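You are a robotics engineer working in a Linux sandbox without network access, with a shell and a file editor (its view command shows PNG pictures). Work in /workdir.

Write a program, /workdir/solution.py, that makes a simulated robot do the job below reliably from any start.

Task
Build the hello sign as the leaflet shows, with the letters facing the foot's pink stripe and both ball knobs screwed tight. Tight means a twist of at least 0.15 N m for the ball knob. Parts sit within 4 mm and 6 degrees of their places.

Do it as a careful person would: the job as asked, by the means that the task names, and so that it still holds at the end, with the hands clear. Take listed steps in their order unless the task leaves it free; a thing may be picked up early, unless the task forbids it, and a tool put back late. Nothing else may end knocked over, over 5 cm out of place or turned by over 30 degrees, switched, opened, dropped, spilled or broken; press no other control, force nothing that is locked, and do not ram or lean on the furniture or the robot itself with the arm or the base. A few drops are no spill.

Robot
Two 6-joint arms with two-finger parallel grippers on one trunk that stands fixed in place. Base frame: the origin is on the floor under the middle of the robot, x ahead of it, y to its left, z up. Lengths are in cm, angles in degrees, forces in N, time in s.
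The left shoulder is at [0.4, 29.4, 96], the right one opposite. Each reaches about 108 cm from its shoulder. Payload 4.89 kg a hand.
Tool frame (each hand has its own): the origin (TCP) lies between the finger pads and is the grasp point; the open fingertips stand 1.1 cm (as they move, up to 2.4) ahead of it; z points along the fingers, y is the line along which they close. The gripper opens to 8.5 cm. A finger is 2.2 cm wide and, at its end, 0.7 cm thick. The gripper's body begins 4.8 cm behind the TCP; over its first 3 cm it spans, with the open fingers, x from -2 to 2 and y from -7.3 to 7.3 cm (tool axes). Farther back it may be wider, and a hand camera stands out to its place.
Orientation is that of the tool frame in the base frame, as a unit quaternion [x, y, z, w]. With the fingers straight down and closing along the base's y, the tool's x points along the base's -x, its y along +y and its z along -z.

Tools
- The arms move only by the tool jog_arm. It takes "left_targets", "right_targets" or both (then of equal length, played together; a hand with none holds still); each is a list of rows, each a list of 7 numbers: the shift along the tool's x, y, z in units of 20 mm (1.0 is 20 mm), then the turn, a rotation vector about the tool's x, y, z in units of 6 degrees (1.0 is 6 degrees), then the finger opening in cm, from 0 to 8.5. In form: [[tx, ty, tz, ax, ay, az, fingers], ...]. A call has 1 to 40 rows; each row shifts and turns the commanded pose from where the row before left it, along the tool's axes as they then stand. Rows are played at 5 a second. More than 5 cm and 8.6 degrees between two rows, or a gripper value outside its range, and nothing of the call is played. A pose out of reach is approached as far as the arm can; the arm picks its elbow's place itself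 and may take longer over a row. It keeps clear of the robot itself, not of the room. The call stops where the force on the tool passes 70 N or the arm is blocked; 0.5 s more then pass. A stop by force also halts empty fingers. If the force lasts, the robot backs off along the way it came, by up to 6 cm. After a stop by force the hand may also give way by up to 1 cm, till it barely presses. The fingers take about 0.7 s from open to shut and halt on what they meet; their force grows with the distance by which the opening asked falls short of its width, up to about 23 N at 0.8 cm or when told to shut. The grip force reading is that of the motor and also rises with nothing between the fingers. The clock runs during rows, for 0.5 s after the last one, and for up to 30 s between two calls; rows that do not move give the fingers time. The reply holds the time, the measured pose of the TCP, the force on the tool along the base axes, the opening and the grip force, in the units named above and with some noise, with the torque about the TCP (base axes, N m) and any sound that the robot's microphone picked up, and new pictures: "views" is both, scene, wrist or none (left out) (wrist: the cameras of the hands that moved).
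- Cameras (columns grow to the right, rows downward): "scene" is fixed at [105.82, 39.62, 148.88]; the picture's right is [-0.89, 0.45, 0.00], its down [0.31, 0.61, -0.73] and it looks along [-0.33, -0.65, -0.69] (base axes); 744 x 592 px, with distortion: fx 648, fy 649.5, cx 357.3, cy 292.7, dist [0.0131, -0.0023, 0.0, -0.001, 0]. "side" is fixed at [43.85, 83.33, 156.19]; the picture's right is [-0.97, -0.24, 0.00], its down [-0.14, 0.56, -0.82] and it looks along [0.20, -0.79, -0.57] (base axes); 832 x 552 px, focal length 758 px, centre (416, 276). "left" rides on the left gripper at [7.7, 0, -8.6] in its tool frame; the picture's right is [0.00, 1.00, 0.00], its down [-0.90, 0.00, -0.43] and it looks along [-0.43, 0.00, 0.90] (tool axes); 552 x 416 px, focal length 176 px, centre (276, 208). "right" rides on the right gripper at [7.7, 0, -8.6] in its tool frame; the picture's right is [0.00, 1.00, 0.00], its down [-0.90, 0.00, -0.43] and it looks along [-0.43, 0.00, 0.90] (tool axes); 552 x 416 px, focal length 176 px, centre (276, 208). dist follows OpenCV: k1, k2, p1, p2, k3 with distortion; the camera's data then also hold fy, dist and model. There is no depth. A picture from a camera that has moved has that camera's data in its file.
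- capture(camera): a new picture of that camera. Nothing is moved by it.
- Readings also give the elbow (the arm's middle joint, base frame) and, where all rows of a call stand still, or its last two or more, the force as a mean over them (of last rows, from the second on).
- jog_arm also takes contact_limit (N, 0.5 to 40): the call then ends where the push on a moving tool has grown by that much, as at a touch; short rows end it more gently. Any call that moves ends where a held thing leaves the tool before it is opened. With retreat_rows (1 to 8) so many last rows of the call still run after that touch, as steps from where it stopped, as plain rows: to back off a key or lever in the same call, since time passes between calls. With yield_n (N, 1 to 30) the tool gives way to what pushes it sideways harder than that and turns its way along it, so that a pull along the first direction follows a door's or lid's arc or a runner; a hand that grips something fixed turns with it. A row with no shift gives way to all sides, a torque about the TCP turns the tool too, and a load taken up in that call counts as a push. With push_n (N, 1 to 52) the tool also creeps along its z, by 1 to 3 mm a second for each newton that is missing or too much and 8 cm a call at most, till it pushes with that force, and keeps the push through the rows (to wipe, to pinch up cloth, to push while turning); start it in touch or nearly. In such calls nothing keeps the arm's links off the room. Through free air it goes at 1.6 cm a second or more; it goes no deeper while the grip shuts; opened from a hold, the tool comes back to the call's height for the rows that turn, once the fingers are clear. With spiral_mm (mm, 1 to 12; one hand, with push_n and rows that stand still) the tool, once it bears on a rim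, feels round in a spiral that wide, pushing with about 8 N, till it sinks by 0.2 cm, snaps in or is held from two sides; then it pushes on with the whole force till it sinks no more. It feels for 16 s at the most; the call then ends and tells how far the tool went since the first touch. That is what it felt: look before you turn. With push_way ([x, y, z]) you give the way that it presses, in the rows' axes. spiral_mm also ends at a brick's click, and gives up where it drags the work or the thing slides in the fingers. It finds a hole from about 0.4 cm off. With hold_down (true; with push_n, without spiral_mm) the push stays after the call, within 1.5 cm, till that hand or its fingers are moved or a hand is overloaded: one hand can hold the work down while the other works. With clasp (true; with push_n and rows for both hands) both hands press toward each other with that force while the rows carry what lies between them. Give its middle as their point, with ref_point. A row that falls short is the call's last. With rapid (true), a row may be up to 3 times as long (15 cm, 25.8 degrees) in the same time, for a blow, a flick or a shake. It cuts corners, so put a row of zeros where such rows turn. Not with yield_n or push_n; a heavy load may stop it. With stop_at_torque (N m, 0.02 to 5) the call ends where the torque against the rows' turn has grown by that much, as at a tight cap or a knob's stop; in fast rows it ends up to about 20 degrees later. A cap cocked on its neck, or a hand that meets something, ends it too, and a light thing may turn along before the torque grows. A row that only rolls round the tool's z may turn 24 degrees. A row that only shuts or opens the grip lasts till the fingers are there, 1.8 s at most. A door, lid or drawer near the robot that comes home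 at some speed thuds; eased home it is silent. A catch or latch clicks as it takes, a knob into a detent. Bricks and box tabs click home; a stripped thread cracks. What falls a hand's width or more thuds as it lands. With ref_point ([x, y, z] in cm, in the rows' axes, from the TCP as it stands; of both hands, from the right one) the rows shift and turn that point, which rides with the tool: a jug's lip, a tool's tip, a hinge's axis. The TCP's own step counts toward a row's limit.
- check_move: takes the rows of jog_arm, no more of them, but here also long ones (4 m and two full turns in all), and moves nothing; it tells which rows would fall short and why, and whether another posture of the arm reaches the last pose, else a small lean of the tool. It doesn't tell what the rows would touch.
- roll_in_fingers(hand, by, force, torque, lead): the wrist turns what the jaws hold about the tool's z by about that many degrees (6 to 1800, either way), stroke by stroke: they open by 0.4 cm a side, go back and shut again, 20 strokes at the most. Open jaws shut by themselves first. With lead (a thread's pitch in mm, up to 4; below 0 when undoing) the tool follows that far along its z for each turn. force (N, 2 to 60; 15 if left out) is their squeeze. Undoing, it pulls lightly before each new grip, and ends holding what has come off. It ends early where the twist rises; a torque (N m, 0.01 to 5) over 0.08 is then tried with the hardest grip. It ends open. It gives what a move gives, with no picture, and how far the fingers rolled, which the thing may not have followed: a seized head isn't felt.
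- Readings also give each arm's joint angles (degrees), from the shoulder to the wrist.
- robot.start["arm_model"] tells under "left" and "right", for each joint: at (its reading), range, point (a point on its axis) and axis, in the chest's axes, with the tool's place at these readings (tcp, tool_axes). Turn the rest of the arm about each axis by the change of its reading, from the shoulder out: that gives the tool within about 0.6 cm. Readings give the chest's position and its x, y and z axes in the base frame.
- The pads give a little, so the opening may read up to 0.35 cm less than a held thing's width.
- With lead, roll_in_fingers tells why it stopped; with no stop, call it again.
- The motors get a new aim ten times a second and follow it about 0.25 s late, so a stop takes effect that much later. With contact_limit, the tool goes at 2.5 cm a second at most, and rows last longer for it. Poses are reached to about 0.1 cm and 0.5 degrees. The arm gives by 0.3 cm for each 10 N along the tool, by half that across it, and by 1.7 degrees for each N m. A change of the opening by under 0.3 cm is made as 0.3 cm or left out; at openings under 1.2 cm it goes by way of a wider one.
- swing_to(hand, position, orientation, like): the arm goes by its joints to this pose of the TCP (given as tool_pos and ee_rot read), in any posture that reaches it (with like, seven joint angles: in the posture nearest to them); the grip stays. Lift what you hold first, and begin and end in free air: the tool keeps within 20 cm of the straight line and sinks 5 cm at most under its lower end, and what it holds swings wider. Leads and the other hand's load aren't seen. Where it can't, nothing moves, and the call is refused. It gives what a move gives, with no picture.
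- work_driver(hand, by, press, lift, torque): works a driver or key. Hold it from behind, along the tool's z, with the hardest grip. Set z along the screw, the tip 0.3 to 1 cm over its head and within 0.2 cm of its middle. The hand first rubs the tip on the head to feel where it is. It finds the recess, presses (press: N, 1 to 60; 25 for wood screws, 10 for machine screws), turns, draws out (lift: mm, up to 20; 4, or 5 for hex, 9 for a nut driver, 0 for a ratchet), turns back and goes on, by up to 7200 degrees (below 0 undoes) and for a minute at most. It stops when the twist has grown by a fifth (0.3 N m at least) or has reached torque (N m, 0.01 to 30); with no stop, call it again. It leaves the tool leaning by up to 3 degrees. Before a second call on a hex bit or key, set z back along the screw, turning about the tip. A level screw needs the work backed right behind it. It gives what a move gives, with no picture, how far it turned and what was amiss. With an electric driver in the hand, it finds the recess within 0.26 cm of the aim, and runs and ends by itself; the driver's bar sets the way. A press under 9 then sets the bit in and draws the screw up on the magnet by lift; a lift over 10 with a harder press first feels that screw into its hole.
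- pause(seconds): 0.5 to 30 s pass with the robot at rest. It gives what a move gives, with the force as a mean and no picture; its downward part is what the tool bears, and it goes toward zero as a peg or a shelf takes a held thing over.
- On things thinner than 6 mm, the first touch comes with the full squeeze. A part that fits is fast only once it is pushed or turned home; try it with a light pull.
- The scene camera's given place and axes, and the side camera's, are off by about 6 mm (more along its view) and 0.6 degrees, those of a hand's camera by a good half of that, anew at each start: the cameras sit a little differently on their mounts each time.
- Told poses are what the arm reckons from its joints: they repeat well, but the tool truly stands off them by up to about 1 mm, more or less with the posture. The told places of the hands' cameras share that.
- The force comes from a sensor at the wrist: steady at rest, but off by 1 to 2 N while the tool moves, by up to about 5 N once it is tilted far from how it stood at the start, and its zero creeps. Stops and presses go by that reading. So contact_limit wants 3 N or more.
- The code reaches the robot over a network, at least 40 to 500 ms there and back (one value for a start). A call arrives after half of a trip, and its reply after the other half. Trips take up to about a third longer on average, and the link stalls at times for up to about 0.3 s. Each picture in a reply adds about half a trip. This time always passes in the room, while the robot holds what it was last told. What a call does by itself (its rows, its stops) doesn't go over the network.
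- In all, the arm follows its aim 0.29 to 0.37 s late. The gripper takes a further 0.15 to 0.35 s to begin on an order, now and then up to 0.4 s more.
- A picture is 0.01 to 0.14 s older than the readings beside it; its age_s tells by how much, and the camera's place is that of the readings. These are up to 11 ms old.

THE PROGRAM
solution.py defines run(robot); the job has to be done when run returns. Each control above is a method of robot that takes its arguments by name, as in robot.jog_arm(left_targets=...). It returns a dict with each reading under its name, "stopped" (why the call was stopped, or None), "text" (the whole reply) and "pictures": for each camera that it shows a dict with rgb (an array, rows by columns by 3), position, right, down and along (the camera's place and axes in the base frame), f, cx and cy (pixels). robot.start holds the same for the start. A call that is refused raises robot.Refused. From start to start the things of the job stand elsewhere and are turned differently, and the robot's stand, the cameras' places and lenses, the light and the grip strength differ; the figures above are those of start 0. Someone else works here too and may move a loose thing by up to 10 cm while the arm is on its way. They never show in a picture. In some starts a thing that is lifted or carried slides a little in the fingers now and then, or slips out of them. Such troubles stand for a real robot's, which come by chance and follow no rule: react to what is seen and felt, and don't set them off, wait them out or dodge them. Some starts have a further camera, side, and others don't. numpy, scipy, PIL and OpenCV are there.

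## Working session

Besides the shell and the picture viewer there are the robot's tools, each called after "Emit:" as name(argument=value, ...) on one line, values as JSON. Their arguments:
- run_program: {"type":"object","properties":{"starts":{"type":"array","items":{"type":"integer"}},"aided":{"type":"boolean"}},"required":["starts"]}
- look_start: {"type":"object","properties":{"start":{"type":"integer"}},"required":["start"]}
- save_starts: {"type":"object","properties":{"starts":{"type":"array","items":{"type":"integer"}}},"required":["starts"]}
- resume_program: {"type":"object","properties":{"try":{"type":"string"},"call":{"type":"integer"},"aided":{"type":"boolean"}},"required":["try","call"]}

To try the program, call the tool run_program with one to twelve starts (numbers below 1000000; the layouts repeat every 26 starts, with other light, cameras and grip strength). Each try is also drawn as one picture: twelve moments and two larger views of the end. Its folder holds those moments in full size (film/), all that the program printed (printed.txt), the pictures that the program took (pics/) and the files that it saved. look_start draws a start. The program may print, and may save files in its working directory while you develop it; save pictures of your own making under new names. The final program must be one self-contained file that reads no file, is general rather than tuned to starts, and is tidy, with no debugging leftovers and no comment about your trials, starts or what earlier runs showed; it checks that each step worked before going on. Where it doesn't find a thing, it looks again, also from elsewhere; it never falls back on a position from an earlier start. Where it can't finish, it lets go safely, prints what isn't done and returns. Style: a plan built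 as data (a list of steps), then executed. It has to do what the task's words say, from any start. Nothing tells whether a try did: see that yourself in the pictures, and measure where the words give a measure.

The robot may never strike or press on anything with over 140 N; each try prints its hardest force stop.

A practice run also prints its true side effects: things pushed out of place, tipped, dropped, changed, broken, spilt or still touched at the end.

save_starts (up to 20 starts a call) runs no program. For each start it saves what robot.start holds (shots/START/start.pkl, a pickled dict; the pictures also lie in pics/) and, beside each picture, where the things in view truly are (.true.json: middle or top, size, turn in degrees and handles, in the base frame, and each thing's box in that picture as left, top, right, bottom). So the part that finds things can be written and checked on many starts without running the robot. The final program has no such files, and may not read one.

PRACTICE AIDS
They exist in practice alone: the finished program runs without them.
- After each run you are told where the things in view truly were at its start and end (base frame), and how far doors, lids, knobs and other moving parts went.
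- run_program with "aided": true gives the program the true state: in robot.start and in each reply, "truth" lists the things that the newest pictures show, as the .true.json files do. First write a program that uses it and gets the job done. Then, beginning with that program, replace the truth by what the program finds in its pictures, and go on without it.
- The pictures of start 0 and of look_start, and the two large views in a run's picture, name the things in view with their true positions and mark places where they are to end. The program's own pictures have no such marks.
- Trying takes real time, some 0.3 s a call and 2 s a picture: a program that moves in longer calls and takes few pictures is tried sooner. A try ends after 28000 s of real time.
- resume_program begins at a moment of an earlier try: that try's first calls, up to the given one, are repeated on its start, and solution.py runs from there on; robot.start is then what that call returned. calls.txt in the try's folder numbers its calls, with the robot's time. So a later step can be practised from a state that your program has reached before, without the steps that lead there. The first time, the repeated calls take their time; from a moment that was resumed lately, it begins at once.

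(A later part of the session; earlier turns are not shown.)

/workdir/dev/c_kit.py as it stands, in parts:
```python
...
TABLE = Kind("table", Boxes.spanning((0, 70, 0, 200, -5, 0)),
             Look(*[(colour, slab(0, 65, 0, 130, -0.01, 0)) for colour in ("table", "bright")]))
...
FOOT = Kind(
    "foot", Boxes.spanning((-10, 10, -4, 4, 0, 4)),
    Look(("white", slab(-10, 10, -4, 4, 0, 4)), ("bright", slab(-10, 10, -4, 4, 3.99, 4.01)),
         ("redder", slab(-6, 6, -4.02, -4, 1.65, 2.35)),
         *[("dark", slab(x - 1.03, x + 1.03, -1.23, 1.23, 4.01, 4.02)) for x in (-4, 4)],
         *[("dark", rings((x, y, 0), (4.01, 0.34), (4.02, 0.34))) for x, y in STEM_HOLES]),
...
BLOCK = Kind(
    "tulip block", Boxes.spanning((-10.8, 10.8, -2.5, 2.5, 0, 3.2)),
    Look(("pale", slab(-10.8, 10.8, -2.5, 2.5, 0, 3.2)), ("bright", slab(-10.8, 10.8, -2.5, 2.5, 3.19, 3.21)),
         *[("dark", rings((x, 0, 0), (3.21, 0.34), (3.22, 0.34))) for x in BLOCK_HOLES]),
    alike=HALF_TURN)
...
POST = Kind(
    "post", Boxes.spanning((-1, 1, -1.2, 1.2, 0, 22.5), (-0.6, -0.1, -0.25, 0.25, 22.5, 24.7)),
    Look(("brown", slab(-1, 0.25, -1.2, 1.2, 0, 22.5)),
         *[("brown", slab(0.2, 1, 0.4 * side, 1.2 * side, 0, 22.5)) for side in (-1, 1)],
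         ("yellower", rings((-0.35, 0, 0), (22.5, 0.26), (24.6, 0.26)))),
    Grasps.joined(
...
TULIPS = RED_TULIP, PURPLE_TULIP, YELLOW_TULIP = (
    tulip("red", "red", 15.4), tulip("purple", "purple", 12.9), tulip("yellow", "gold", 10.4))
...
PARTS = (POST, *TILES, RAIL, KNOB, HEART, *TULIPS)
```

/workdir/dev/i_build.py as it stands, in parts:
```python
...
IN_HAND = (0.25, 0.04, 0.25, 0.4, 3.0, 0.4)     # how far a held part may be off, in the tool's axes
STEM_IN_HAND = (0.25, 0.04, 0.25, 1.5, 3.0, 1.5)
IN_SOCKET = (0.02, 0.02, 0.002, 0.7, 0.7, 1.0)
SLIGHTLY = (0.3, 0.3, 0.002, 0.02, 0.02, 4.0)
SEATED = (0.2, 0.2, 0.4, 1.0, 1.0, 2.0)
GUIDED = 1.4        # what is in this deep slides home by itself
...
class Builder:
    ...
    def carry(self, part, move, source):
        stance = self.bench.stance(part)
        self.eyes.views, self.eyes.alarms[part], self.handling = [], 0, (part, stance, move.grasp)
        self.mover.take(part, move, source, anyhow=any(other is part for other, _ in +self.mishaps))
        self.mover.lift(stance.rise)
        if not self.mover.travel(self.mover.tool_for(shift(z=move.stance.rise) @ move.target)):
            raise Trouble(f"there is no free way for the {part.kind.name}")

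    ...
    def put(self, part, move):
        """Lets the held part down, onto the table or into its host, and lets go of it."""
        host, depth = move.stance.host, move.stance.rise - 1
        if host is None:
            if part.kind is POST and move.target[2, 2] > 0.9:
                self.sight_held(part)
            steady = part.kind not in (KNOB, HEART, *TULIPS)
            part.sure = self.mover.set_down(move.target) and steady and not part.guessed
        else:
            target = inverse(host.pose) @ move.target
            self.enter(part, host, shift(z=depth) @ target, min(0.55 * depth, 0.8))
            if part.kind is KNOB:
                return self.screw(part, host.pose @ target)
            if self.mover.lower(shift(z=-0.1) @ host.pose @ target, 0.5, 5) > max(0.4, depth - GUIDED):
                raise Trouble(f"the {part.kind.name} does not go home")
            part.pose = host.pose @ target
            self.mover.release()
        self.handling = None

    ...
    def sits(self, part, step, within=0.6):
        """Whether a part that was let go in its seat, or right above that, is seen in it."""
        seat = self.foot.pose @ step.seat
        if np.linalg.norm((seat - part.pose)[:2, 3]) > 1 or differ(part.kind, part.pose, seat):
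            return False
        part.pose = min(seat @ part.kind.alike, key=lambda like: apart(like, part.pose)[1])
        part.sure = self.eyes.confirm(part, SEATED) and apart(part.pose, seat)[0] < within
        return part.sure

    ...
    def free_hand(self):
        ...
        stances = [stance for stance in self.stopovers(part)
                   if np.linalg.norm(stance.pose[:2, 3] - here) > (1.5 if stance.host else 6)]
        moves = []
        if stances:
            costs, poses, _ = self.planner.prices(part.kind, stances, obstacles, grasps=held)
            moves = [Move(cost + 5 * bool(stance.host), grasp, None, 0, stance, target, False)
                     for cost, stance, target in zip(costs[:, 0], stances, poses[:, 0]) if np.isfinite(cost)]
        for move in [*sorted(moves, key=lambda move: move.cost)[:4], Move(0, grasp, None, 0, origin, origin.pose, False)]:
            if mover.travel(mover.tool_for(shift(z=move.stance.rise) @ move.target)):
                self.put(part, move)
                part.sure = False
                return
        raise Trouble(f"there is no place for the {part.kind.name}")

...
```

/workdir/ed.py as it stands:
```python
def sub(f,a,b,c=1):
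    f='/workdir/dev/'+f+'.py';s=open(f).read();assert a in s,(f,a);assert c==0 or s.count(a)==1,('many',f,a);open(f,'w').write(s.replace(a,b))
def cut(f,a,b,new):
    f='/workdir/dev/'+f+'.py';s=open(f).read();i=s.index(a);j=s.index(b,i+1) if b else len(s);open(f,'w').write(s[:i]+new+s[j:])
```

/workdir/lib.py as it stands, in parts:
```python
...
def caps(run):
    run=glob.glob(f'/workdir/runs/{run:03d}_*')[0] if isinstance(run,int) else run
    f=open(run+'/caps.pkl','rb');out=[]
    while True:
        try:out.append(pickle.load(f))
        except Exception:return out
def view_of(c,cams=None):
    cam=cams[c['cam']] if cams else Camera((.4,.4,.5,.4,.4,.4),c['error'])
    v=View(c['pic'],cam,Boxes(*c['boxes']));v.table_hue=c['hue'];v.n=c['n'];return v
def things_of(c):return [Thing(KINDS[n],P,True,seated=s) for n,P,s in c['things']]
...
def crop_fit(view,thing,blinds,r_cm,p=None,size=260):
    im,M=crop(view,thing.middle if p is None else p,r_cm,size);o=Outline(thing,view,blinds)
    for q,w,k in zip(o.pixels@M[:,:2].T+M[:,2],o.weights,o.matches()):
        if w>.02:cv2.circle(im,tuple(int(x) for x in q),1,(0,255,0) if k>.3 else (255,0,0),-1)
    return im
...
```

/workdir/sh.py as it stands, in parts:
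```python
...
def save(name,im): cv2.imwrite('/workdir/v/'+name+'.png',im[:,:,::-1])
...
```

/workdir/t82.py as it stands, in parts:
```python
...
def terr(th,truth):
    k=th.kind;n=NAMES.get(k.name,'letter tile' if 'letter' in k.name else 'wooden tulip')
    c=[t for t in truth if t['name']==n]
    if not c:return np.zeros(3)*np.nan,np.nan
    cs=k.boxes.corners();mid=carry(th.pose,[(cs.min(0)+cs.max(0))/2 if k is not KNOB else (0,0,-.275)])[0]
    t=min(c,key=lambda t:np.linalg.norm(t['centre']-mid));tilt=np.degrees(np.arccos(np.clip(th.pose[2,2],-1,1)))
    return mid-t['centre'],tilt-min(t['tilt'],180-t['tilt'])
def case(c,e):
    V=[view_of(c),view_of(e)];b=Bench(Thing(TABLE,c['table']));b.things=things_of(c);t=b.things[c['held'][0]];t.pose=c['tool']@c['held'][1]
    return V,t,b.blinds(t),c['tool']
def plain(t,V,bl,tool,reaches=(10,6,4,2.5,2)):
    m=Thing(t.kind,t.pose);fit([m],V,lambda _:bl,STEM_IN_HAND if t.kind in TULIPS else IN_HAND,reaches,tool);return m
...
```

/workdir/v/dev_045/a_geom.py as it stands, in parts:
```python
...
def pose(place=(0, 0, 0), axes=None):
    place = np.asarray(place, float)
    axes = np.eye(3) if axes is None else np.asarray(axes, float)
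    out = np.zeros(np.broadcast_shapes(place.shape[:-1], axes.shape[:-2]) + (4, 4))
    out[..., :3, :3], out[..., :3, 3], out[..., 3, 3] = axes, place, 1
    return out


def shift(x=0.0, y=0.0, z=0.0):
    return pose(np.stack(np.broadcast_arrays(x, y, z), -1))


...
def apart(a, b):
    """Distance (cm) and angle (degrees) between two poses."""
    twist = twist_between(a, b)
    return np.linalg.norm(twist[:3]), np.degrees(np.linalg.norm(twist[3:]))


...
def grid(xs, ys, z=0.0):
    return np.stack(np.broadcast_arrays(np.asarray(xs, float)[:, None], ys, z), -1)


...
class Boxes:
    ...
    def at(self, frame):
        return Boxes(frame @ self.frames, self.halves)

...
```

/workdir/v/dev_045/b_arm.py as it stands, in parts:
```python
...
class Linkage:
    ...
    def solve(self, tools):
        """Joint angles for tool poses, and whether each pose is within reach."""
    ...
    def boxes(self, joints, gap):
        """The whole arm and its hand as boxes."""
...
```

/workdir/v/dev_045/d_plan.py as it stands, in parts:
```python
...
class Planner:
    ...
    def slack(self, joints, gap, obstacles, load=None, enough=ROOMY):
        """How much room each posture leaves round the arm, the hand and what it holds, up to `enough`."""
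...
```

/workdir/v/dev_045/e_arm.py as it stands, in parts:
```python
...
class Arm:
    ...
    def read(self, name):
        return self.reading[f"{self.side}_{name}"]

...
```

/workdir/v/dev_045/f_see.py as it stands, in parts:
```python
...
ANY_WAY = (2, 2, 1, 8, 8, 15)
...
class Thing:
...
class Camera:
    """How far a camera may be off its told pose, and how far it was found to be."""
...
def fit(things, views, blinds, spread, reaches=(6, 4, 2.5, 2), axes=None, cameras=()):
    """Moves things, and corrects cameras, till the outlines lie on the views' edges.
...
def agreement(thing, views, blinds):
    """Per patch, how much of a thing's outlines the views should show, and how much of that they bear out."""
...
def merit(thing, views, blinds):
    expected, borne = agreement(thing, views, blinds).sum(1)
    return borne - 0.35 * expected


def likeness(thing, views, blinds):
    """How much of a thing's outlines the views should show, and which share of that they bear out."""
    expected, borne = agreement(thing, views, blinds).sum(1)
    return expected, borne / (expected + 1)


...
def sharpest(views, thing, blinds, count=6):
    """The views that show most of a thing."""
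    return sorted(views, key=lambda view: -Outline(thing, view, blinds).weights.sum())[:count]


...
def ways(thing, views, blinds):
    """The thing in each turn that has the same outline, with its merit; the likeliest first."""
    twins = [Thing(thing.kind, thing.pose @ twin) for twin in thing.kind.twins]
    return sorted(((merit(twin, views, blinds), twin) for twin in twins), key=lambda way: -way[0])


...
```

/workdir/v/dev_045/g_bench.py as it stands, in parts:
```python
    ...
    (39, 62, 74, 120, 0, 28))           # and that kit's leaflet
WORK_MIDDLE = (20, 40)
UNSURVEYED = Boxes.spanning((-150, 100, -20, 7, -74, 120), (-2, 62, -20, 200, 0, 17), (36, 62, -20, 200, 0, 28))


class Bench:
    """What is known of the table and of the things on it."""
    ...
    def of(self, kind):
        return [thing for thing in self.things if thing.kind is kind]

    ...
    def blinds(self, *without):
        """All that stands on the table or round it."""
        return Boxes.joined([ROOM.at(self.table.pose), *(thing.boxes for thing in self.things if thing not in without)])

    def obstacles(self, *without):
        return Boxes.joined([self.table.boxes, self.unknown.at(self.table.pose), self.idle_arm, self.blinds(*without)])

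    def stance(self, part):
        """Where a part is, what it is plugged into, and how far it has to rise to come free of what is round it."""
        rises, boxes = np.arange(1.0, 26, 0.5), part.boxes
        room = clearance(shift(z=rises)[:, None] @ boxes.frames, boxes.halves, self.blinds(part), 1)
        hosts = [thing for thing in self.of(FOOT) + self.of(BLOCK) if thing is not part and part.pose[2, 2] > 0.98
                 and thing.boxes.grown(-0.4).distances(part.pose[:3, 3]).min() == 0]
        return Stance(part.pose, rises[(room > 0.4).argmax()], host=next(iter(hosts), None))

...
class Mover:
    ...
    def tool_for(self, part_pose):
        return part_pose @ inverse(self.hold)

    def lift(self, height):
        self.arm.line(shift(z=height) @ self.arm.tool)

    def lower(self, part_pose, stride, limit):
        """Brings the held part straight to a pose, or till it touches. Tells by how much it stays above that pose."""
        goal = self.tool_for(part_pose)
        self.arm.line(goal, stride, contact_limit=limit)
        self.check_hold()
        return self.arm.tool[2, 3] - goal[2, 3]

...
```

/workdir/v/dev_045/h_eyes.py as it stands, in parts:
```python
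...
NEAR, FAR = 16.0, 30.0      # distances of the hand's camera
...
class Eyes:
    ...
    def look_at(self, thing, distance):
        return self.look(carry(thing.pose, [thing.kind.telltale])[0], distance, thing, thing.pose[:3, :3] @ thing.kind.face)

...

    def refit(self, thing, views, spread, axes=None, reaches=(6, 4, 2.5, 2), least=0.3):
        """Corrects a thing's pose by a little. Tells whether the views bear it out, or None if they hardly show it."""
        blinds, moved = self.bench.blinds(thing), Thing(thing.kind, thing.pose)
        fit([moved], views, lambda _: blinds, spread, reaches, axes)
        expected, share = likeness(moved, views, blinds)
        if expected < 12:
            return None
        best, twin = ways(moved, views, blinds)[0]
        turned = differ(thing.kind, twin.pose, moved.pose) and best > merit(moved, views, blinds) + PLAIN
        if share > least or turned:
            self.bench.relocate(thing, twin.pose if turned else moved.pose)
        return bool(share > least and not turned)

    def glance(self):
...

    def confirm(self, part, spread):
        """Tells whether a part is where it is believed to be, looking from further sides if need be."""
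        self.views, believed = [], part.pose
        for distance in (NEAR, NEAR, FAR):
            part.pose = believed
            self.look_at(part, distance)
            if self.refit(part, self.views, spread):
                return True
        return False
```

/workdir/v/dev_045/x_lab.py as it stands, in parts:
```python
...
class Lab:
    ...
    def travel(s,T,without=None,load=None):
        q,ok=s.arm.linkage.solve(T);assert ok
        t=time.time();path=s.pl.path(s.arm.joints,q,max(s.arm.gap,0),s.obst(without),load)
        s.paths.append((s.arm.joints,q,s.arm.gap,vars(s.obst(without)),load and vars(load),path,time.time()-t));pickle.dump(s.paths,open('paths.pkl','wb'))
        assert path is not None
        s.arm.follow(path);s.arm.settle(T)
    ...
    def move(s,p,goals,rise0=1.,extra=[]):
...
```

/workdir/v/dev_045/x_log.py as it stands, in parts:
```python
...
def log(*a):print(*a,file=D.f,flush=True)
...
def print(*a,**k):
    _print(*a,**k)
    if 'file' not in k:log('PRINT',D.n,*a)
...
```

```bash
cd /workdir && cat > t84.py <<'E'
exec(open('lib.py').read())
for run,n in [('046_start78',324),('046_start2',261),('042_start17',256),('043_start2',310),('042_start9',406),('038_start24',427),('046_start62',134)]:
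    c=next(c for c in caps('/workdir/runs/'+run) if c['n']==n);V=[view_of(c)];b=Bench(Thing(TABLE,c['table']));b.things=things_of(c)
    f=b.of(FOOT)[0];t=min((t for t in b.things if t.kind in PARTS and not t.seated),key=lambda t:np.linalg.norm((t.pose-f.pose)[:2,3]));bl=b.blinds(t);s=f'{run} {t.kind.name} '
    ims=globals().setdefault('ims',[])
    for spread,reaches in((SEATED,(6,4,2.5,2)),((.5,.5,.8,3,3,8),(12,8,5,3,2)),(ANY_WAY,(16,10,6,4,2.5,2))):
        m=Thing(t.kind,t.pose);fit([m],V,lambda _:bl,spread,reaches);s+=' | %.0f %.2f moved %.2f %.0f'%(*likeness(m,V,bl),*apart(m.pose,t.pose))
        if spread is SEATED:ims.append(crop_fit(V[0],m,bl,7,None,380))
    print(s)
sh.save('a',sh.grid(ims,4))
E
python3 t84.py
```

```text
046_start78 letter L  | 82 0.43 moved 0.12 0 | 97 0.74 moved 1.03 15 | 98 0.73 moved 1.09 15
046_start2 letter L  | 44 0.51 moved 0.05 0 | 44 0.51 moved 0.13 1 | 45 0.53 moved 0.35 2
042_start17 letter L  | 62 0.55 moved 0.10 0 | 61 0.54 moved 0.24 2 | 62 0.56 moved 0.27 6
043_start2 letter L  | 44 0.52 moved 0.08 0 | 44 0.52 moved 0.09 1 | 45 0.53 moved 0.12 1
042_start9 rail  | 123 0.39 moved 0.09 0 | 123 0.40 moved 0.13 1 | 123 0.40 moved 0.12 1
038_start24 rail  | 100 0.50 moved 0.08 0 | 99 0.50 moved 0.11 1 | 99 0.50 moved 0.11 1
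046_start62 post  | 50 0.56 moved 0.05 0 | 54 0.66 moved 0.48 2 | 49 0.64 moved 0.66 3
```

View /workdir/v/a.png

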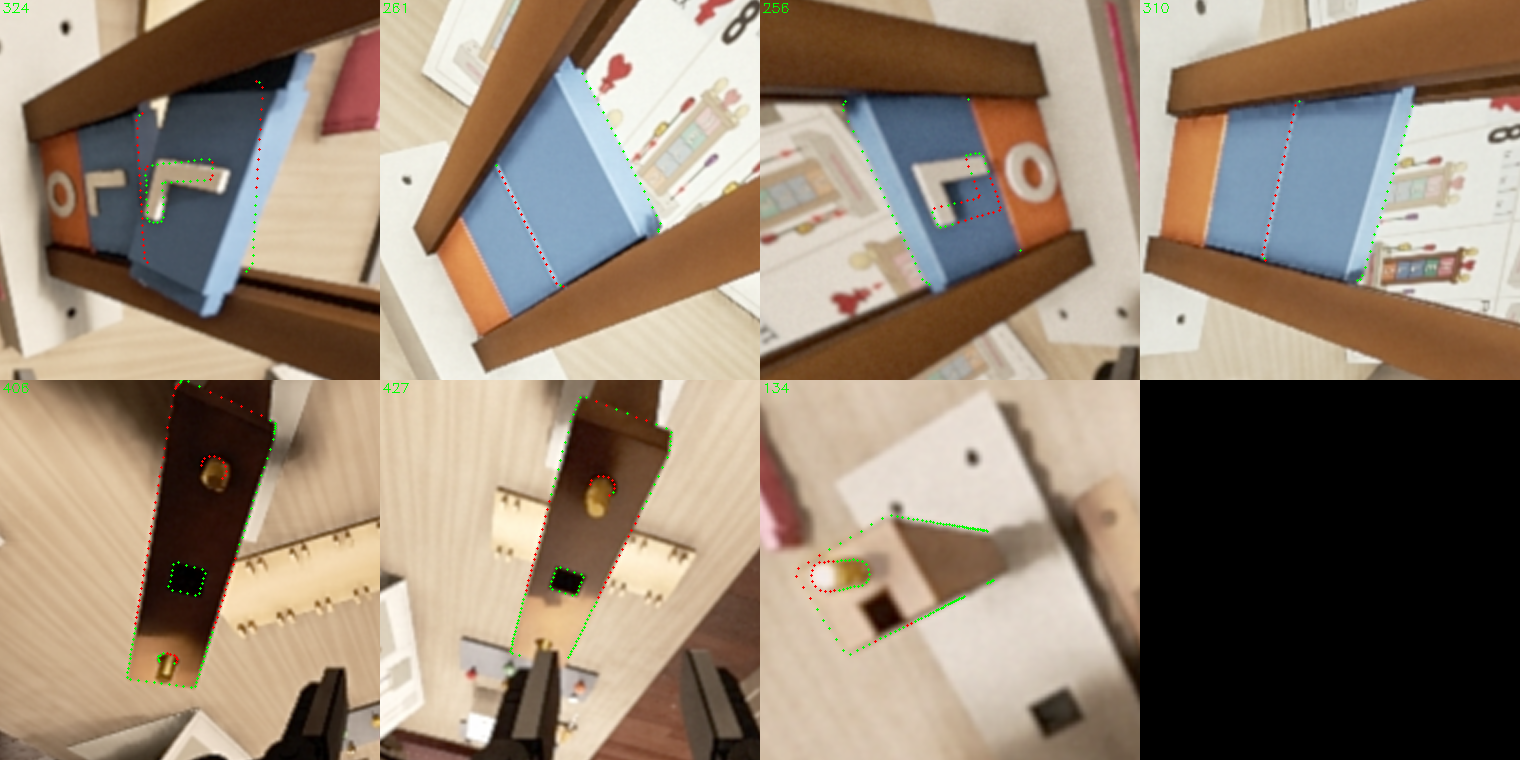

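```bash
cd /workdir && python3 lg.py 42_17 | grep -E "FINAL|PRINT" | cut -c1-250; python3 lg.py 43_17 | grep -E "FINAL" | cut -c1-250; cat > t85.py <<'E'
exec(open('t82.py').read().split("if __name__")[0])
S=collections.defaultdict(list)
for name,c,e in H:
    V,t,bl,tool=case(c,e);a=plain(t,V,bl,tool);sa=likeness(a,V,bl)[1];ea=terr(a,e['truth'])
    for k,reaches in ((3,(20,14,10,6,4,2.5,2)),(5,(24,16,10,6,4,2.5,2))):
        m=Thing(t.kind,t.pose);sp=np.array(STEM_IN_HAND if t.kind in TULIPS else IN_HAND)*(k,1,k,1,k,1);fit([m],V,lambda _:bl,sp,reaches,tool)
        sb=likeness(m,V,bl)[1];eb=terr(m,e['truth'])
        if sb>sa+.1:print(k,name,c['n'],t.kind.name,'%.2f>%.2f'%(sa,sb),ea[0],'%.0f'%ea[1],'>',eb[0],'%.0f'%eb[1])
E
python3 t85.py
```

```text
PRINT 565 FINAL post 0.07/0/0, post 0.07/0/0, O 0.04/0/0, L 0.12/180/180, L 0.04/0/0, E 0.04/0/0, H 0.06/0/0, rail 0.14/1/0, knob 0.08/0/0, knob 0.03/0/0, heart 0.15/0/0, yellow 0.30/0/2, red 0.09/0/1, purple 0.14/0/2
PRINT 601 FINAL post 0.05/1/0, post 0.05/1/0, O 0.04/0/0, L 0.06/0/0, L 0.06/0/0, E 0.06/0/0, H 0.06/0/0, rail 0.10/0/0, knob 0.06/0/0, knob 0.06/0/0, heart 0.05/0/0, yellow 0.22/0/0, red 0.15/0/1, purple 0.06/0/0
5 042_17 333 rail 0.69>0.80 [-0.03  0.01  0.27] 1 > [-0.05 -0.    0.99] 10
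3 042_9 226 letter L 0.72>0.91 [ 0.55  0.7  -0.09] -0 > [0.01 0.06 0.1 ] 2
5 042_9 226 letter L 0.72>0.91 [ 0.55  0.7  -0.09] -0 > [-0.    0.04  0.05] 2
5 043_12 727 purple tulip 0.64>0.75 [-0.04 -0.09  0.12] -1 > [-0.03 -0.26 -0.11] 7
5 046_60 444 rail 0.63>0.75 [-0.01  0.   -0.04] 1 > [ 0.06 -0.01  0.37] 5
3 046_78 282 letter L 0.52>0.72 [-0.09  0.07  0.86] -11 > [0.03 0.08 0.17] -1
5 046_78 282 letter L 0.52>0.72 [-0.09  0.07  0.86] -11 > [0.03 0.08 0.16] -0
3 046_78 295 letter L 0.54>0.71 [0.01 0.17 0.77] -16 > [0.04 0.19 0.33] -2
5 046_78 295 letter L 0.54>0.71 [0.01 0.17 0.77] -16 > [0.05 0.19 0.33] -1
```

```bash
cd /workdir && cp -r dev v/dev_046 && cat > e1.py <<'E'
from ed import *
cut('h_eyes','    def refit(','        if expected < 12:','''    def refit(self, thing, views, spread, axes=None, reaches=(6, 4, 2.5, 2), least=0.3):
        """Corrects a thing's pose by a little, or by more where that fits clearly better.

        Tells whether the views bear it out, or None if they hardly show it.
        """
        blinds, near, far = self.bench.blinds(thing), Thing(thing.kind, thing.pose), Thing(thing.kind, thing.pose)
        fit([near], views, lambda _: blinds, spread, reaches, axes)
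        fit([far], views, lambda _: blinds, 3 * np.array(spread), (2 * reaches[0], 1.4 * reaches[0], *reaches), axes)
        better = (likeness(far, views, blinds)[1] > likeness(near, views, blinds)[1] + 0.12
                  and merit(far, views, blinds) > merit(near, views, blinds) + 4)
        moved = far if better else near
        expected, share = likeness(moved, views, blinds)
''')
cut('h_eyes','    def confirm(','','''    def confirm(self, part, spread):
        """Tells whether a part is about where it is believed to be, looking from further sides if need be."""
        self.views, believed = [], part.pose
        for distance, least in ((NEAR, 0.65), (NEAR, 0.55), (FAR, 0.3)):
            part.pose = believed
            self.look_at(part, distance)
            if self.refit(part, self.views, spread, least=least):
                return True
        return False
''')
sub('i_build','''        part.pose = min(seat @ part.kind.alike, key=lambda like: apart(like, part.pose)[1])
        part.sure = self.eyes.confirm(part, SEATED) and apart(part.pose, seat)[0] < within
''','''        part.pose = seat = min(seat @ part.kind.alike, key=lambda like: apart(like, part.pose)[1])
        part.sure = self.eyes.confirm(part, SEATED) and np.less(apart(part.pose, seat), (within, 8)).all()
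''')
sub('i_build','> max(0.4, depth - GUIDED):','> np.clip(depth - GUIDED, 0.4, 2):')
sub('i_build','if not self.mover.travel(self.mover.tool_for(shift(z=move.stance.rise) @ move.target)):','if not self.mover.convey(shift(z=move.stance.rise) @ move.target):')
sub('i_build','if mover.travel(mover.tool_for(shift(z=move.stance.rise) @ move.target)):','if mover.convey(shift(z=move.stance.rise) @ move.target):')
sub('g_bench','''    def lower(self, part_pose''','''    def headroom(self, tool):
        """How far, up to SAG, the hand can rise straight from a pose with what it holds."""
        heights = np.linspace(0, SAG, 4)
        joints, reached = self.arm.linkage.solve(shift(z=heights) @ tool)
        load = self.part.kind.boxes.at(self.hold)
        room = self.planner.slack(joints, self.arm.gap, self.bench.obstacles(self.part), load)
        free = reached & (np.abs(joints - joints[0]).max(1) < 70) & (room > min(room[0], 0.5) - 0.05)
        return heights[np.logical_and.accumulate(free)].max(initial=0)

    def convey(self, part_pose):
        """Carries the held part to a pose and comes down on that by feel. Tells whether there was a free way."""
        goal = self.tool_for(part_pose)
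        self.lift(self.headroom(self.arm.tool))
        if not self.travel(shift(z=self.headroom(goal)) @ goal):
            return False
        if self.lower(part_pose, 0.5, 3) > 0.3:
            self.lift(0.6)
        return True

    def lower(self, part_pose''')
sub('g_bench','''WORK_MIDDLE = (20, 40)
''','''WORK_MIDDLE = (20, 40)
SAG = 2.4       # a part is carried this much higher than it need be, as it may slide in the fingers
''')
E
python3 e1.py; cat > t86.py <<'E'
exec(open('lib.py').read())
exec(open('t82.py').read().split("H=pickle")[0].split('\n',1)[1]);exec('def terr'+open('t82.py').read().split("def terr")[1].split('def case')[0])
# replays the other refits: how often does the wide fit win, and is it right?
cnt=collections.Counter()
for d in sorted(glob.glob('/workdir/runs/0*'))[int(sys.argv[1])::2]:
    if int(d[14:17])<42:continue
    C={c['n']:c for c in caps(d)}
    for l in open(d+'/log.txt'):
        m=re.match(r'REFIT (\d+) (confirm|check_bench|sight)(<\S*)? (.*) (True|False|None) like',l)
        if not m:continue
        n=int(m[1]);cs=[C[n]] if m[2]=='confirm' else [C[n-1],C[n]];V=[view_of(c) for c in cs];c=cs[0];b=Bench(Thing(TABLE,c['table']));b.things=things_of(c)
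        ts=[t for t in b.things if t.kind.name==m[4]]
        if m[2]!='sight':ts=[min((t for t in ts if not t.seated),key=lambda t:np.linalg.norm(t.middle-(c['tool'][:3,3] if m[2]!='confirm' else b.of(FOOT)[0].middle+10*Z)))]
        if c['held']:b.things[c['held'][0]].pose=c['tool']@c['held'][1]
        for t in ts:
            sp=SEATED if m[2]=='confirm' else IN_SOCKET if m[2]=='sight' and t.kind is POST else SLIGHTLY;ax=t.pose@shift(z=1.7) if sp is IN_SOCKET else None
            bl=b.blinds(t);near,far=Thing(t.kind,t.pose),Thing(t.kind,t.pose)
            fit([near],V,lambda _:bl,sp,(6,4,2.5,2),ax);fit([far],V,lambda _:bl,3*np.array(sp),(12,8.4,6,4,2.5,2),ax)
            a,z=likeness(near,V,bl),likeness(far,V,bl);cnt[m[2]]+=1
            if z[1]>a[1]+.12 and merit(far,V,bl)>merit(near,V,bl)+4:print(d[14:],n,m[2],m[4],'%.0f %.2f > %.0f %.2f'%(*a,*z),'moved %.2f %.0f'%apart(near.pose,far.pose),*([] if t.kind in(FOOT,BLOCK) else [terr(x,cs[-1]['truth'])[0] for x in(near,far)]))
print(cnt)
E
export OMP_NUM_THREADS=1 OPENBLAS_NUM_THREADS=1; python3 t86.py 0 > v/o0.txt 2>&1 & python3 t86.py 1 > v/o1.txt 2>&1; wait; cat v/o0.txt v/o1.txt | head -50
```

```text
042_start14 59 check_bench letter L 146 0.06 > 137 0.34 moved 2.08 7 [1.9  2.37 1.26] [-0.1   1.78  1.26]
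043_start11 209 confirm letter L 81 0.73 > 60 0.97 moved 0.14 2 [-0.   -0.21  0.01] [ 0.12 -0.24 -0.05]
043_start13 216 confirm letter L 76 0.71 > 56 0.98 moved 0.15 0 [ 0.05 -0.23 -0.03] [ 0.18 -0.26 -0.1 ]
043_start2 181 confirm post 64 0.68 > 60 0.80 moved 1.12 1 [-0.09  0.08 -0.15] [-0.14  0.14 -1.26]
046_start67 222 confirm letter L 81 0.71 > 60 0.96 moved 0.17 2 [-0.02 -0.03 -0.03] [ 0.07 -0.13 -0.12]
Counter({'sight': 394, 'check_bench': 203, 'confirm': 107})
042_start9 219 check_bench letter L 94 0.72 > 84 0.86 moved 0.96 0 [ 0.46  0.95 -0.  ] [-0.01  0.11 -0.  ]
042_start9 439 sight post 24 0.32 > 25 0.61 moved 0.06 2 [ 0.15  0.06 -0.14] [ 0.53 -0.17 -0.15]
042_start9 439 sight post 24 0.32 > 25 0.61 moved 0.06 2 [ 0.15  0.06 -0.14] [ 0.53 -0.17 -0.15]
043_start6 240 confirm letter L 79 0.73 > 64 0.90 moved 0.15 1 [ 0.1  -0.23 -0.05] [ 0.23 -0.24 -0.13]
046_start78 283 sight post 138 0.57 > 128 0.78 moved 0.04 2 [ 0.15 -0.33 -0.28] [ 0.1  -0.02 -0.29]
046_start78 283 sight post 79 0.60 > 66 0.76 moved 0.05 2 [ 0.26 -0.58 -0.4 ] [ 0.13 -0.25 -0.41]
046_start78 283 sight post 138 0.57 > 128 0.78 moved 0.04 2 [ 0.15 -0.33 -0.28] [ 0.1  -0.02 -0.29]
046_start78 283 sight post 79 0.60 > 66 0.76 moved 0.05 2 [ 0.26 -0.58 -0.4 ] [ 0.13 -0.25 -0.41]
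046_start78 296 sight post 126 0.60 > 121 0.75 moved 0.04 2 [ 0.13 -0.28 -0.28] [ 0.07 -0.01 -0.29]
046_start78 296 sight post 126 0.60 > 121 0.75 moved 0.04 2 [ 0.13 -0.28 -0.28] [ 0.07 -0.01 -0.29]
046_start78 324 confirm letter L 82 0.43 > 97 0.74 moved 0.99 15 [-0.04  0.99 -1.03] [ 0.16  0.41 -0.26]
Counter({'sight': 517, 'check_bench': 243, 'confirm': 129})
```

```bash
cd /workdir && cat > e1.py <<'E'
from ed import *
cut('h_eyes','        blinds, near, far =','        if expected < 12:','''        blinds, moved, far = self.bench.blinds(thing), Thing(thing.kind, thing.pose), Thing(thing.kind, thing.pose)
        fit([moved], views, lambda _: blinds, spread, reaches, axes)
        fit([far], views, lambda _: blinds, 3 * np.array(spread), (2 * reaches[0], 1.4 * reaches[0], *reaches), axes)
        (expected, share), far_share = likeness(moved, views, blinds), likeness(far, views, blinds)[1]
        if expected > 40 and far_share > share + 0.12 and merit(far, views, blinds) > merit(moved, views, blinds) + 6.5:
            moved, share = far, far_share
''')
E
python3 e1.py; python3 lg.py 46_2 | cut -c1-200; grep -n "FIND.* post" runs/046_start2/log.txt | cut -c1-170; cat t60.py
```

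```text
== uns/046_start2
FIND 67 foot 9 lead 0 like 1429 0.29 [79.13 -31.29 76. ] [0.33 -1.19 -0. ] yaw -8 tilt 0/0
FIND 72 post 14 lead 1 like 952 0.91 [91.51 -38.26 75.2 ] [0.19 2.24 -0. ] yaw -180 tilt 90/90
FIND 78 post 16 lead 17 like 1140 0.89 [91.5 -38.26 75.2 ] [0.17 2.24 -0. ] yaw -180 tilt 90/90
REFIT 86 check_bench post True like 93 0.89 moved 0.06 0.1 -> [0.16 2.28 -0. ] yaw -180 tilt 90/90
REFIT 95 sight_held post True like 130 0.85 moved 0.17 0.6 -> [-0.06 0.06 2.2 ] yaw -180 tilt 1/180
PRINT 98 plug in the right post: the post does not go home.
PRINT 579 FINAL post 0.06/1/0, post 0.10/0/0, O 0.06/0/0, L 0.06/1/0, L 0.06/1/0, E 0.06/1/0, H 0.06/1/0, rail 0.00/1/0, knob 0.12/0/0, knob 0.04/0/0, heart 0.05/1/0, yellow 0.05/0/0, red 0.11/0/2, pu
86:post^ 121:post~ 140:post 160:post^ 181:post 199:O 221:L 244:L 266:E 292:H 314:rail~ 328:rail 349:knob~ 370:knob 399:knob~ 420:knob~ 444:knob 471:red~ 490:heart 515:yellow 538:red 561:purple
END 579 1518.6 cpu 148
82:FIND 67 post 12 lead 8 like 729 0.96 [ 91.52 -38.26  75.2 ] err [ 0.05  0.04 -0.  ] yaw 0 tilt 90/90
83:FIND 67 post 12 lead 13 like 923 0.85 [ 92.74 -11.86  75.  ] err [ 0.14  0.04 -0.2 ] yaw -117 tilt 90/90
94:FIND 72 post 14 lead 1 like 952 0.91 [ 91.51 -38.26  75.2 ] err [ 0.19  2.24 -0.  ] yaw -180 tilt 90/90
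98:FIND 75 post 15 lead 13 like 1012 0.93 [ 91.51 -38.29  75.2 ] err [ 0.03  0.01 -0.  ] yaw -180 tilt 90/90
102:FIND 78 post 16 lead 17 like 1140 0.89 [ 91.5  -38.26  75.2 ] err [ 0.17  2.24 -0.  ] yaw -180 tilt 90/90
106:FIND 81 post 17 lead 26 like 985 0.94 [ 92.57 -11.87  75.2 ] err [-0.04  0.03 -0.  ] yaw 0 tilt 90/90
147:FIND 110 post 2 lead 2 like 119 0.97 [ 89.53 -47.13  75.2 ] err [ 0.03 -0.03 -0.  ] yaw 0 tilt 90/90
151:FIND 113 post 3 lead 7 like 173 0.96 [ 89.5  -47.13  75.2 ] err [-0.   -0.03 -0.  ] yaw 0 tilt 90/90
155:FIND 116 post 4 lead 21 like 271 0.97 [ 89.51 -47.12  75.2 ] err [ 0.01 -0.02 -0.  ] yaw 0 tilt 90/90
exec(open('lib.py').read())
# t60.py RUN_START kindname x y z r n0 n1 : crops around a place
run,r=sys.argv[1],float(sys.argv[5]);p=np.array(list(map(float,sys.argv[2:5])));a,b=int(sys.argv[6]),int(sys.argv[7])
ims=[]
for c in caps('/workdir/runs/'+run):
    if a<=c['n']<=b:
        v=view_of(c)
        if v.project(p[None])[2][0]:ims.append(crop(v,p,r,320)[0])
sh.save('a',sh.grid(ims[:12],4))
```

```bash
cd /workdir && cat > t87.py <<'E'
exec(open('lib.py').read())
C=[c for c in caps('/workdir/runs/046_start2') if 20<c['n']<=78];c=C[-1];b=Bench(Thing(TABLE,c['table']));b.things=things_of(c)
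cams={}
for k in C:cams[k['cam']]=Camera((.4,)*6,k['error'])
V=[view_of(k,cams) for k in C];t=min(b.of(POST),key=lambda t:np.linalg.norm(t.middle-(91.5,-38,75)));bl=b.blinds(t)
V=sharpest(V,t,bl);W=ways(t,V,bl);print([(round(s),w.pose[:3,2].round(1),w.pose[:3,0].round(1)) for s,w in W]);ims=[]
for s,w in W:print(agreement(w,V,bl).round(0).tolist())
for end in(-1,1):
    w=max((x for x in W if x[1].pose[1,2]*end>0),key=lambda x:x[0])[1]
    for v in V:ims.append(crop_fit(v,w,bl,4,carry(w.pose,[(0,0,22.5)])[0],300))
sh.save('a',sh.grid(ims,6))
E
python3 t87.py
```

```text
[(98, array([-0.1, -1. , -0. ]), array([ 1. , -0.1,  0. ])), (69, array([0.1, 1. , 0. ]), array([ 1. , -0.1,  0. ])), (59, array([0.1, 1. , 0. ]), array([-1. ,  0.1, -0. ])), (47, array([-0.1, -1. , -0. ]), array([-1. ,  0.1, -0. ]))]
[[267.0, 18.0, 219.0, 44.0], [136.0, 4.0, 121.0, 29.0]]
[[265.0, 219.0, 18.0, 42.0], [136.0, 121.0, 4.0, -1.0]]
[[242.0, 233.0, 156.0, 42.0], [127.0, 123.0, 44.0, 2.0]]
[[245.0, 156.0, 233.0, 42.0], [127.0, 44.0, 123.0, -11.0]]
```

View /workdir/v/a.png

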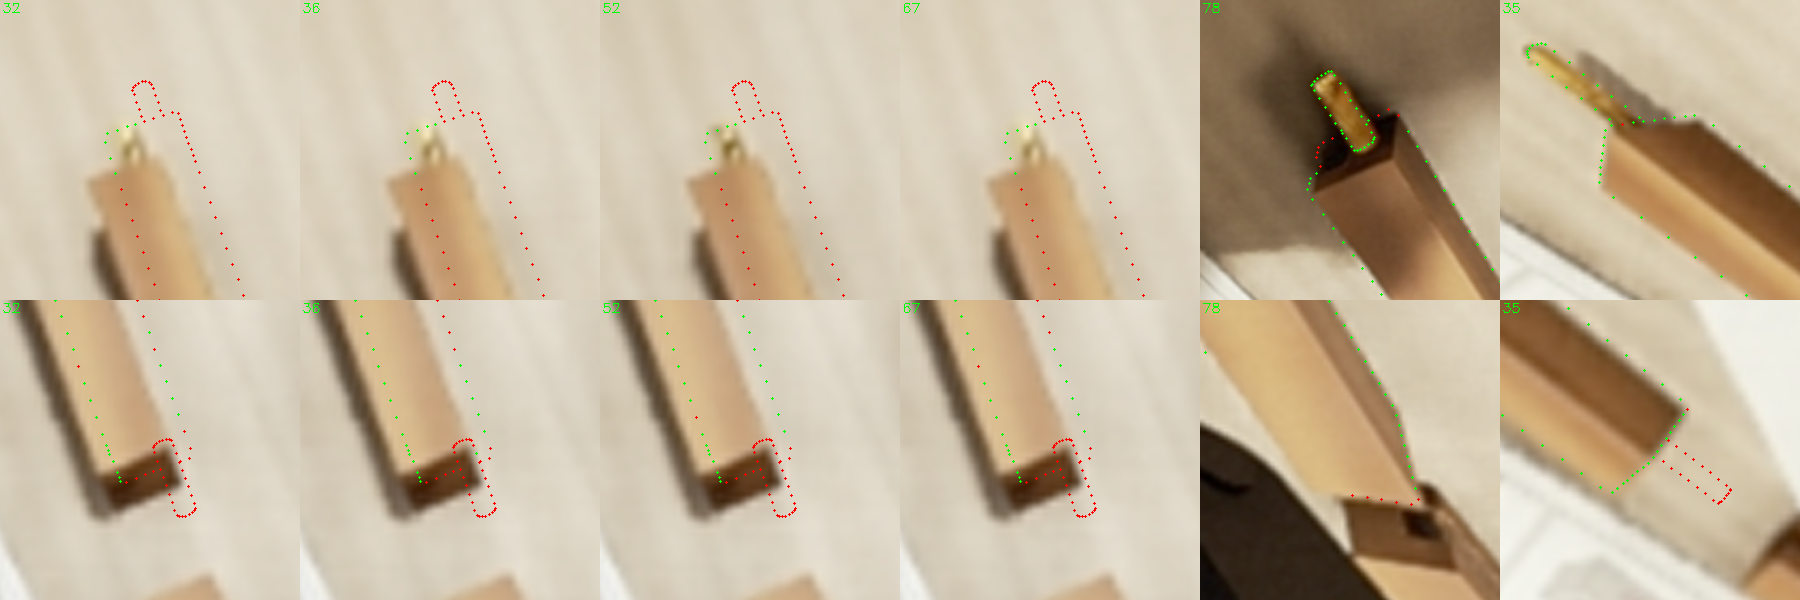

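```bash
cd /workdir && sed -i "s/^for k in C:cams/for k in caps('\/workdir\/runs\/046_start2')[:40]:cams/" t87.py && python3 t87.py
```

```text
[(372, array([0.1, 1. , 0. ]), array([-1. ,  0.1, -0. ])), (364, array([-0.1, -1. , -0. ]), array([-1. ,  0.1, -0. ])), (327, array([-0.1, -1. , -0. ]), array([ 1. , -0.1,  0. ])), (294, array([0.1, 1. , 0. ]), array([ 1. , -0.1,  0. ]))]
[[241.0, 232.0, 155.0, 42.0], [231.0, 225.0, 151.0, 0.0]]
[[244.0, 155.0, 232.0, 42.0], [236.0, 151.0, 225.0, -12.0]]
[[265.0, 18.0, 218.0, 44.0], [255.0, 12.0, 217.0, 34.0]]
[[264.0, 218.0, 18.0, 42.0], [252.0, 217.0, 12.0, 2.0]]
```

View /workdir/v/a.png

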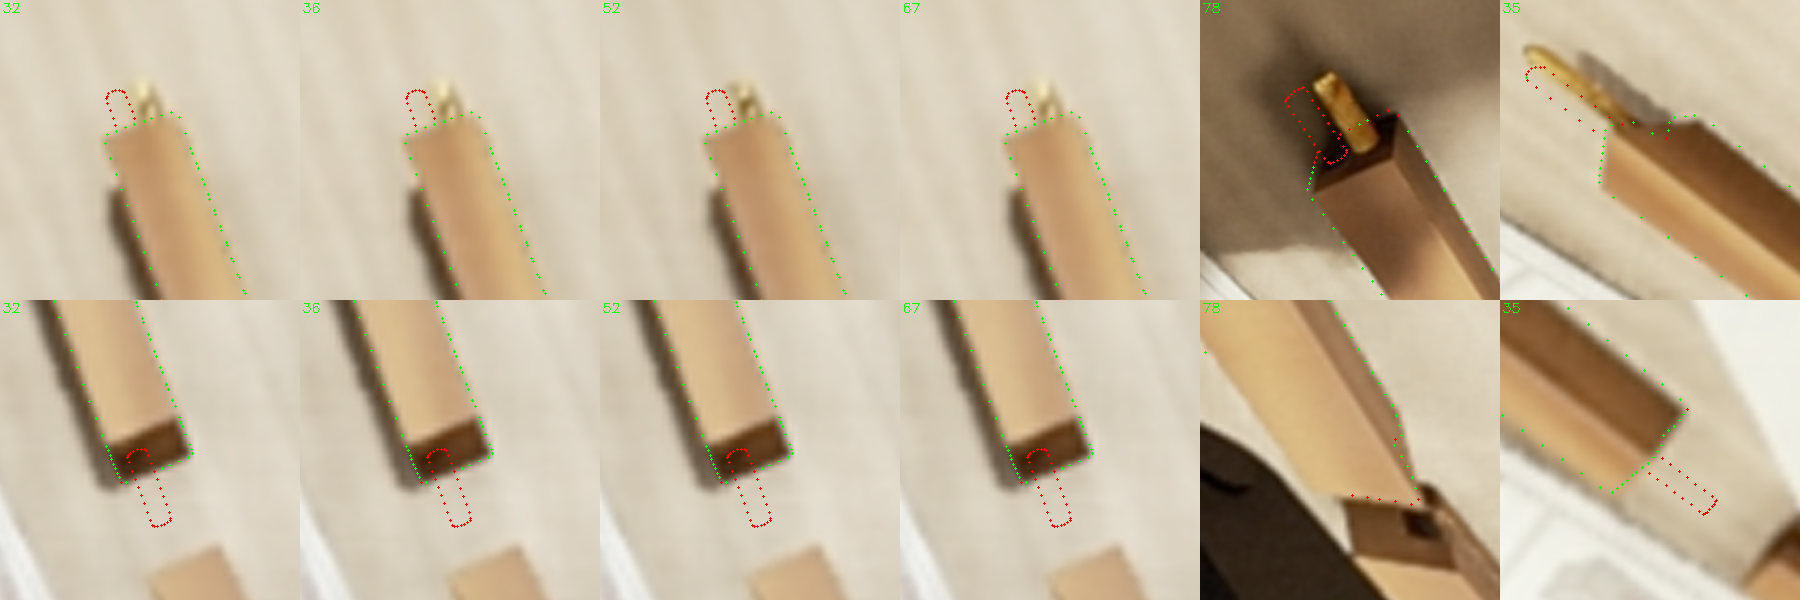

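```bash
cd /workdir && sed -n 1,99p dev/c_kit.py; cat cases.py mkcases.py | head -60
```

```text
# ---------------------------------------------------------------- the kit

HUES = {  # how a colour differs from the table's: direction and its spread, least and most strength
    "table": (0, 999, -1, 0.14), "white": (-135, 45, 0.13, 0.75), "pale": (80, 45, 0.1, 0.55), "brown": (35, 30, 0.22, 1.15),
    "gold": (76, 19, 0.36, 9), "orange": (25, 19, 0.62, 9), "pink": (-37, 20, 0.38, 1.8), "red": (-10, 16, 0.75, 9),
    "teal": (-172, 19, 0.65, 9), "blue": (-130, 20, 0.5, 9), "purple": (-78, 21, 0.45, 9), "green": (160, 40, 0.2, 1.3)}
SHADES = {  # how a patch differs from what is round it: weights of its red, green, blue and weakest channel
    "bright": (0.67, 0.67, 0.67, 0), "dark": (-0.67, -0.67, -0.67, 0), "whiter": (0, 0, 0, 1.3),
    "yellower": (0, 1.3, -1.3, 0), "redder": (2, -2, 0, 0)}
COLOURS = [*HUES, *SHADES]


def slab(*span):
    return Boxes.spanning(span).corners()


def rings(place, *levels):
    """Points on circles round an upright line, each given by its height and radius."""
    return np.vstack([place + Z * z + 1.01 * radius * turn(Z, np.arange(0, 360, 22.5))[:, :3, 0] for z, radius in levels])


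class Look:
    """What a thing looks like: convex patches, each of one colour. The first one's is the thing's own."""

    def __init__(self, *patches):
        self.colour = COLOURS.index(patches[0][0])
        self.colours = np.array([COLOURS.index(colour) for colour, _ in patches])
        self.middles = np.array([points.mean(0) for _, points in patches])
        hulls = [ConvexHull(points) for _, points in patches]
        planes = [np.unique(hull.equations.round(5), axis=0) for hull in hulls]
        self.planes, self.firsts = np.vstack(planes), np.cumsum([0, *map(len, planes)])[:-1]
        samples = []
        for number, hull in enumerate(hulls):
            for face, corner in zip(*np.nonzero(hull.neighbors > np.arange(hull.nsimplex)[:, None])):
                normals = hull.equations[[face, hull.neighbors[face, corner]], :3]
                a, b = hull.points[np.delete(hull.simplices[face], corner)]
                count = int(min(np.linalg.norm(b - a) / 0.3, 40)) + 1
                if normals[0] @ normals[1] < 0.9999 and np.linalg.norm(b - a) > 0.06:
                    samples += [(a + (b - a) * (n + 0.5) / count, (b - a) / count, normals, number) for n in range(count)]
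        self.points, self.steps, self.normals, self.patches = map(np.array, zip(*samples))

    def outline(self, eye):
        """The samples that lie on the patches' outlines as seen from a place, and that the thing itself leaves free."""
        front = np.einsum("nki,ni->nk", self.normals, eye - self.points) > 0
        rim = np.flatnonzero(front[:, 0] != front[:, 1])
        slope = (self.points[rim] - eye) @ self.planes[:, :3].T
        share = -(self.planes @ (*eye, 1) + 0.004) / np.where(slope == 0, 1e-9, slope)
        enter = np.maximum.reduceat(np.where(slope < 0, share, -np.inf), self.firsts, 1)
        leave = np.minimum.reduceat(np.where(slope < 0, np.inf, share), self.firsts, 1)
        alike = self.colours[self.patches[rim], None] == self.colours
        return rim[~((enter < leave) & (leave > 0) & (alike | (enter < 1))).any(1)]


@dataclass
class Grasps:
    """Ways to hold a part: the tool's pose in the part's frame, the width held, and how little it is liked."""
    tools: np.ndarray
    widths: np.ndarray
    costs: np.ndarray

    @staticmethod
    def joined(groups):
        return Grasps(*(np.concatenate(column) for column in zip(*map(astuple, groups))))


def pinches(points, across, width, inward, angles, beyond, cost=0.0):
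    """Grasps that close along `across`, come along `inward` turned by each angle, and pass each point by `beyond`."""
    tools, costs = [], []
    for point, angle, side in itertools.product(points, angles, (1, -1)):
        way = turn(across, angle)[:3, :3] @ inward
        depth, aside = beyond(angle) if callable(beyond) else (beyond, 0)
        tools.append(aimed(point + way * (depth - fingertip(width)) + aside * np.cross(across, way), way, side * across))
        costs.append(cost(angle) if callable(cost) else cost)
    return Grasps(np.array(tools), np.full(len(tools), width), np.array(costs, float))


def down_to(floor):
    """How far slanted pads pass a point, and stand aside of it, to cover it best with a corner `floor` beyond it."""
    def beyond(angle):
        sine, cosine = abs(np.sin(np.radians(angle))), np.cos(np.radians(angle))
        edge = min(1.1, floor / (2 * sine + 1e-9))
        return (floor - edge * sine) / cosine, np.sign(angle) * (1.1 - edge)
    return beyond


def by_slant(per_degree, straight=0.0):
    return lambda angle: straight + per_degree * abs(angle)


@dataclass(eq=False)
class Kind:
    """A sort of thing.

    `alike` are the turns that leave it the same, `twins` those that leave its outline the same; `rests` are the ways
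    to set it down on the table, and `lies` the ways in which it may be found there. `telltale` is the place that tells
    the twins apart, and `face` the side from which that is seen best.
    """
exec(open('lib.py').read())
import os
# replays the find cases: error of the middle (cm), tilt found/true, share, lead
def terr(th,truth):
    k=th.kind;n=NAMES.get(k.name,'letter tile' if 'letter' in k.name else 'wooden tulip')
    c=[t for t in truth if t['name']==n]
    if not c:return 99,0,0
    cs=k.boxes.corners();mid=carry(th.pose,[(cs.min(0)+cs.max(0))/2 if k is not KNOB else (0,0,-.275)])[0]
    t=min(c,key=lambda t:np.linalg.norm(t['centre']-mid))
    return np.linalg.norm(mid-t['centre']),np.degrees(np.arccos(np.clip(th.pose[2,2],-1,1))),t['tilt']
def load(f):
    d=pickle.load(open(f,'rb'));b=Bench(Thing(TABLE,d['caps'][0]['table']));b.things=things_of(d);b.unknown=NOTHING
    return d,b,b.things[d['i']],[view_of(c) for c in d['caps']]
if __name__=='__main__':
  for f in sys.argv[1:]:
    d,b,th,V=load(f);t0=time.process_time();out=[]
    for k in d['counts']:
        t,lead=find(th.kind,V[:k],b.table.pose,b.blinds(th),[th.pose])
        if not t:out.append(f'{k}:none');continue
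        th.pose=t.pose;e=terr(t,d['truth']);s=likeness(t,V[:k],b.blinds(th))[1];bad=e[0]>.5 or abs(e[1]-e[2])>7
        out.append(f"{k}:{'!' if bad else ''}{e[0]:.1f} {e[1]:.0f}/{e[2]} s{s:.2f} l{lead:.0f}")
    print('BAD' if bad else '   ',os.path.basename(f)[:-4],th.kind.name.replace('letter ',''),' | '.join(out),f'{(time.process_time()-t0)/len(out):.1f}s',flush=True)
exec(open('lib.py').read())
import re,os
# collects the examine cases (after the survey) of the logged runs
os.makedirs('v/cases',exist_ok=True)
for d in sorted(glob.glob('runs/0*_start*')):
    if int(d[5:8])<int(sys.argv[1]) or not os.path.exists(d+'/log.txt'):continue
    L=open(d+'/log.txt').read().split('\n');C=caps(d);ev=[];seen=not any(l.startswith('TABLE') for l in L)
    for l in L:
        seen|=l.startswith('TABLE')
        m=re.match(r'FIND (\d+) (.*?) (\d+) lead (\S+) (like \S+ \S+ \[([^\]]*)\])?',l)
        if m and seen:ev.append((int(m[1]),m[2],int(m[3]),m[6] and np.array([float(x) for x in m[6].split()])))
    groups=[]
    for e in ev:
        if groups and groups[-1][-1][1]==e[1] and e[2]>groups[-1][-1][2] and e[0]-groups[-1][-1][0]<8:groups[-1].append(e)
        else:groups.append([e])
    for g in groups:
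        n,name,k,_=g[-1];cs=[c for c in C if c['n']<=n][-k:]
        first=[c for c in C if c['n']<=g[0][0]][-1];last=cs[-1];own=[i for i,t in enumerate(first['things']) if t[0]==name]
        after=[c for c in C if c['n']>n];after=after[0] if after else last
        i=max(own,key=lambda i:np.abs(first['things'][i][1]-after['things'][i][1]).sum())
        tr=list({(t['name'],tuple(t['centre'])):t for c in cs for t in c['truth']}.values())
        pickle.dump(dict(caps=cs,counts=[e[2] for e in g],i=i,things=first['things'],truth=tr),open(f'v/cases/{d[5:8]}_{d.split("start")[1]}_{n}.pkl','wb'))
```

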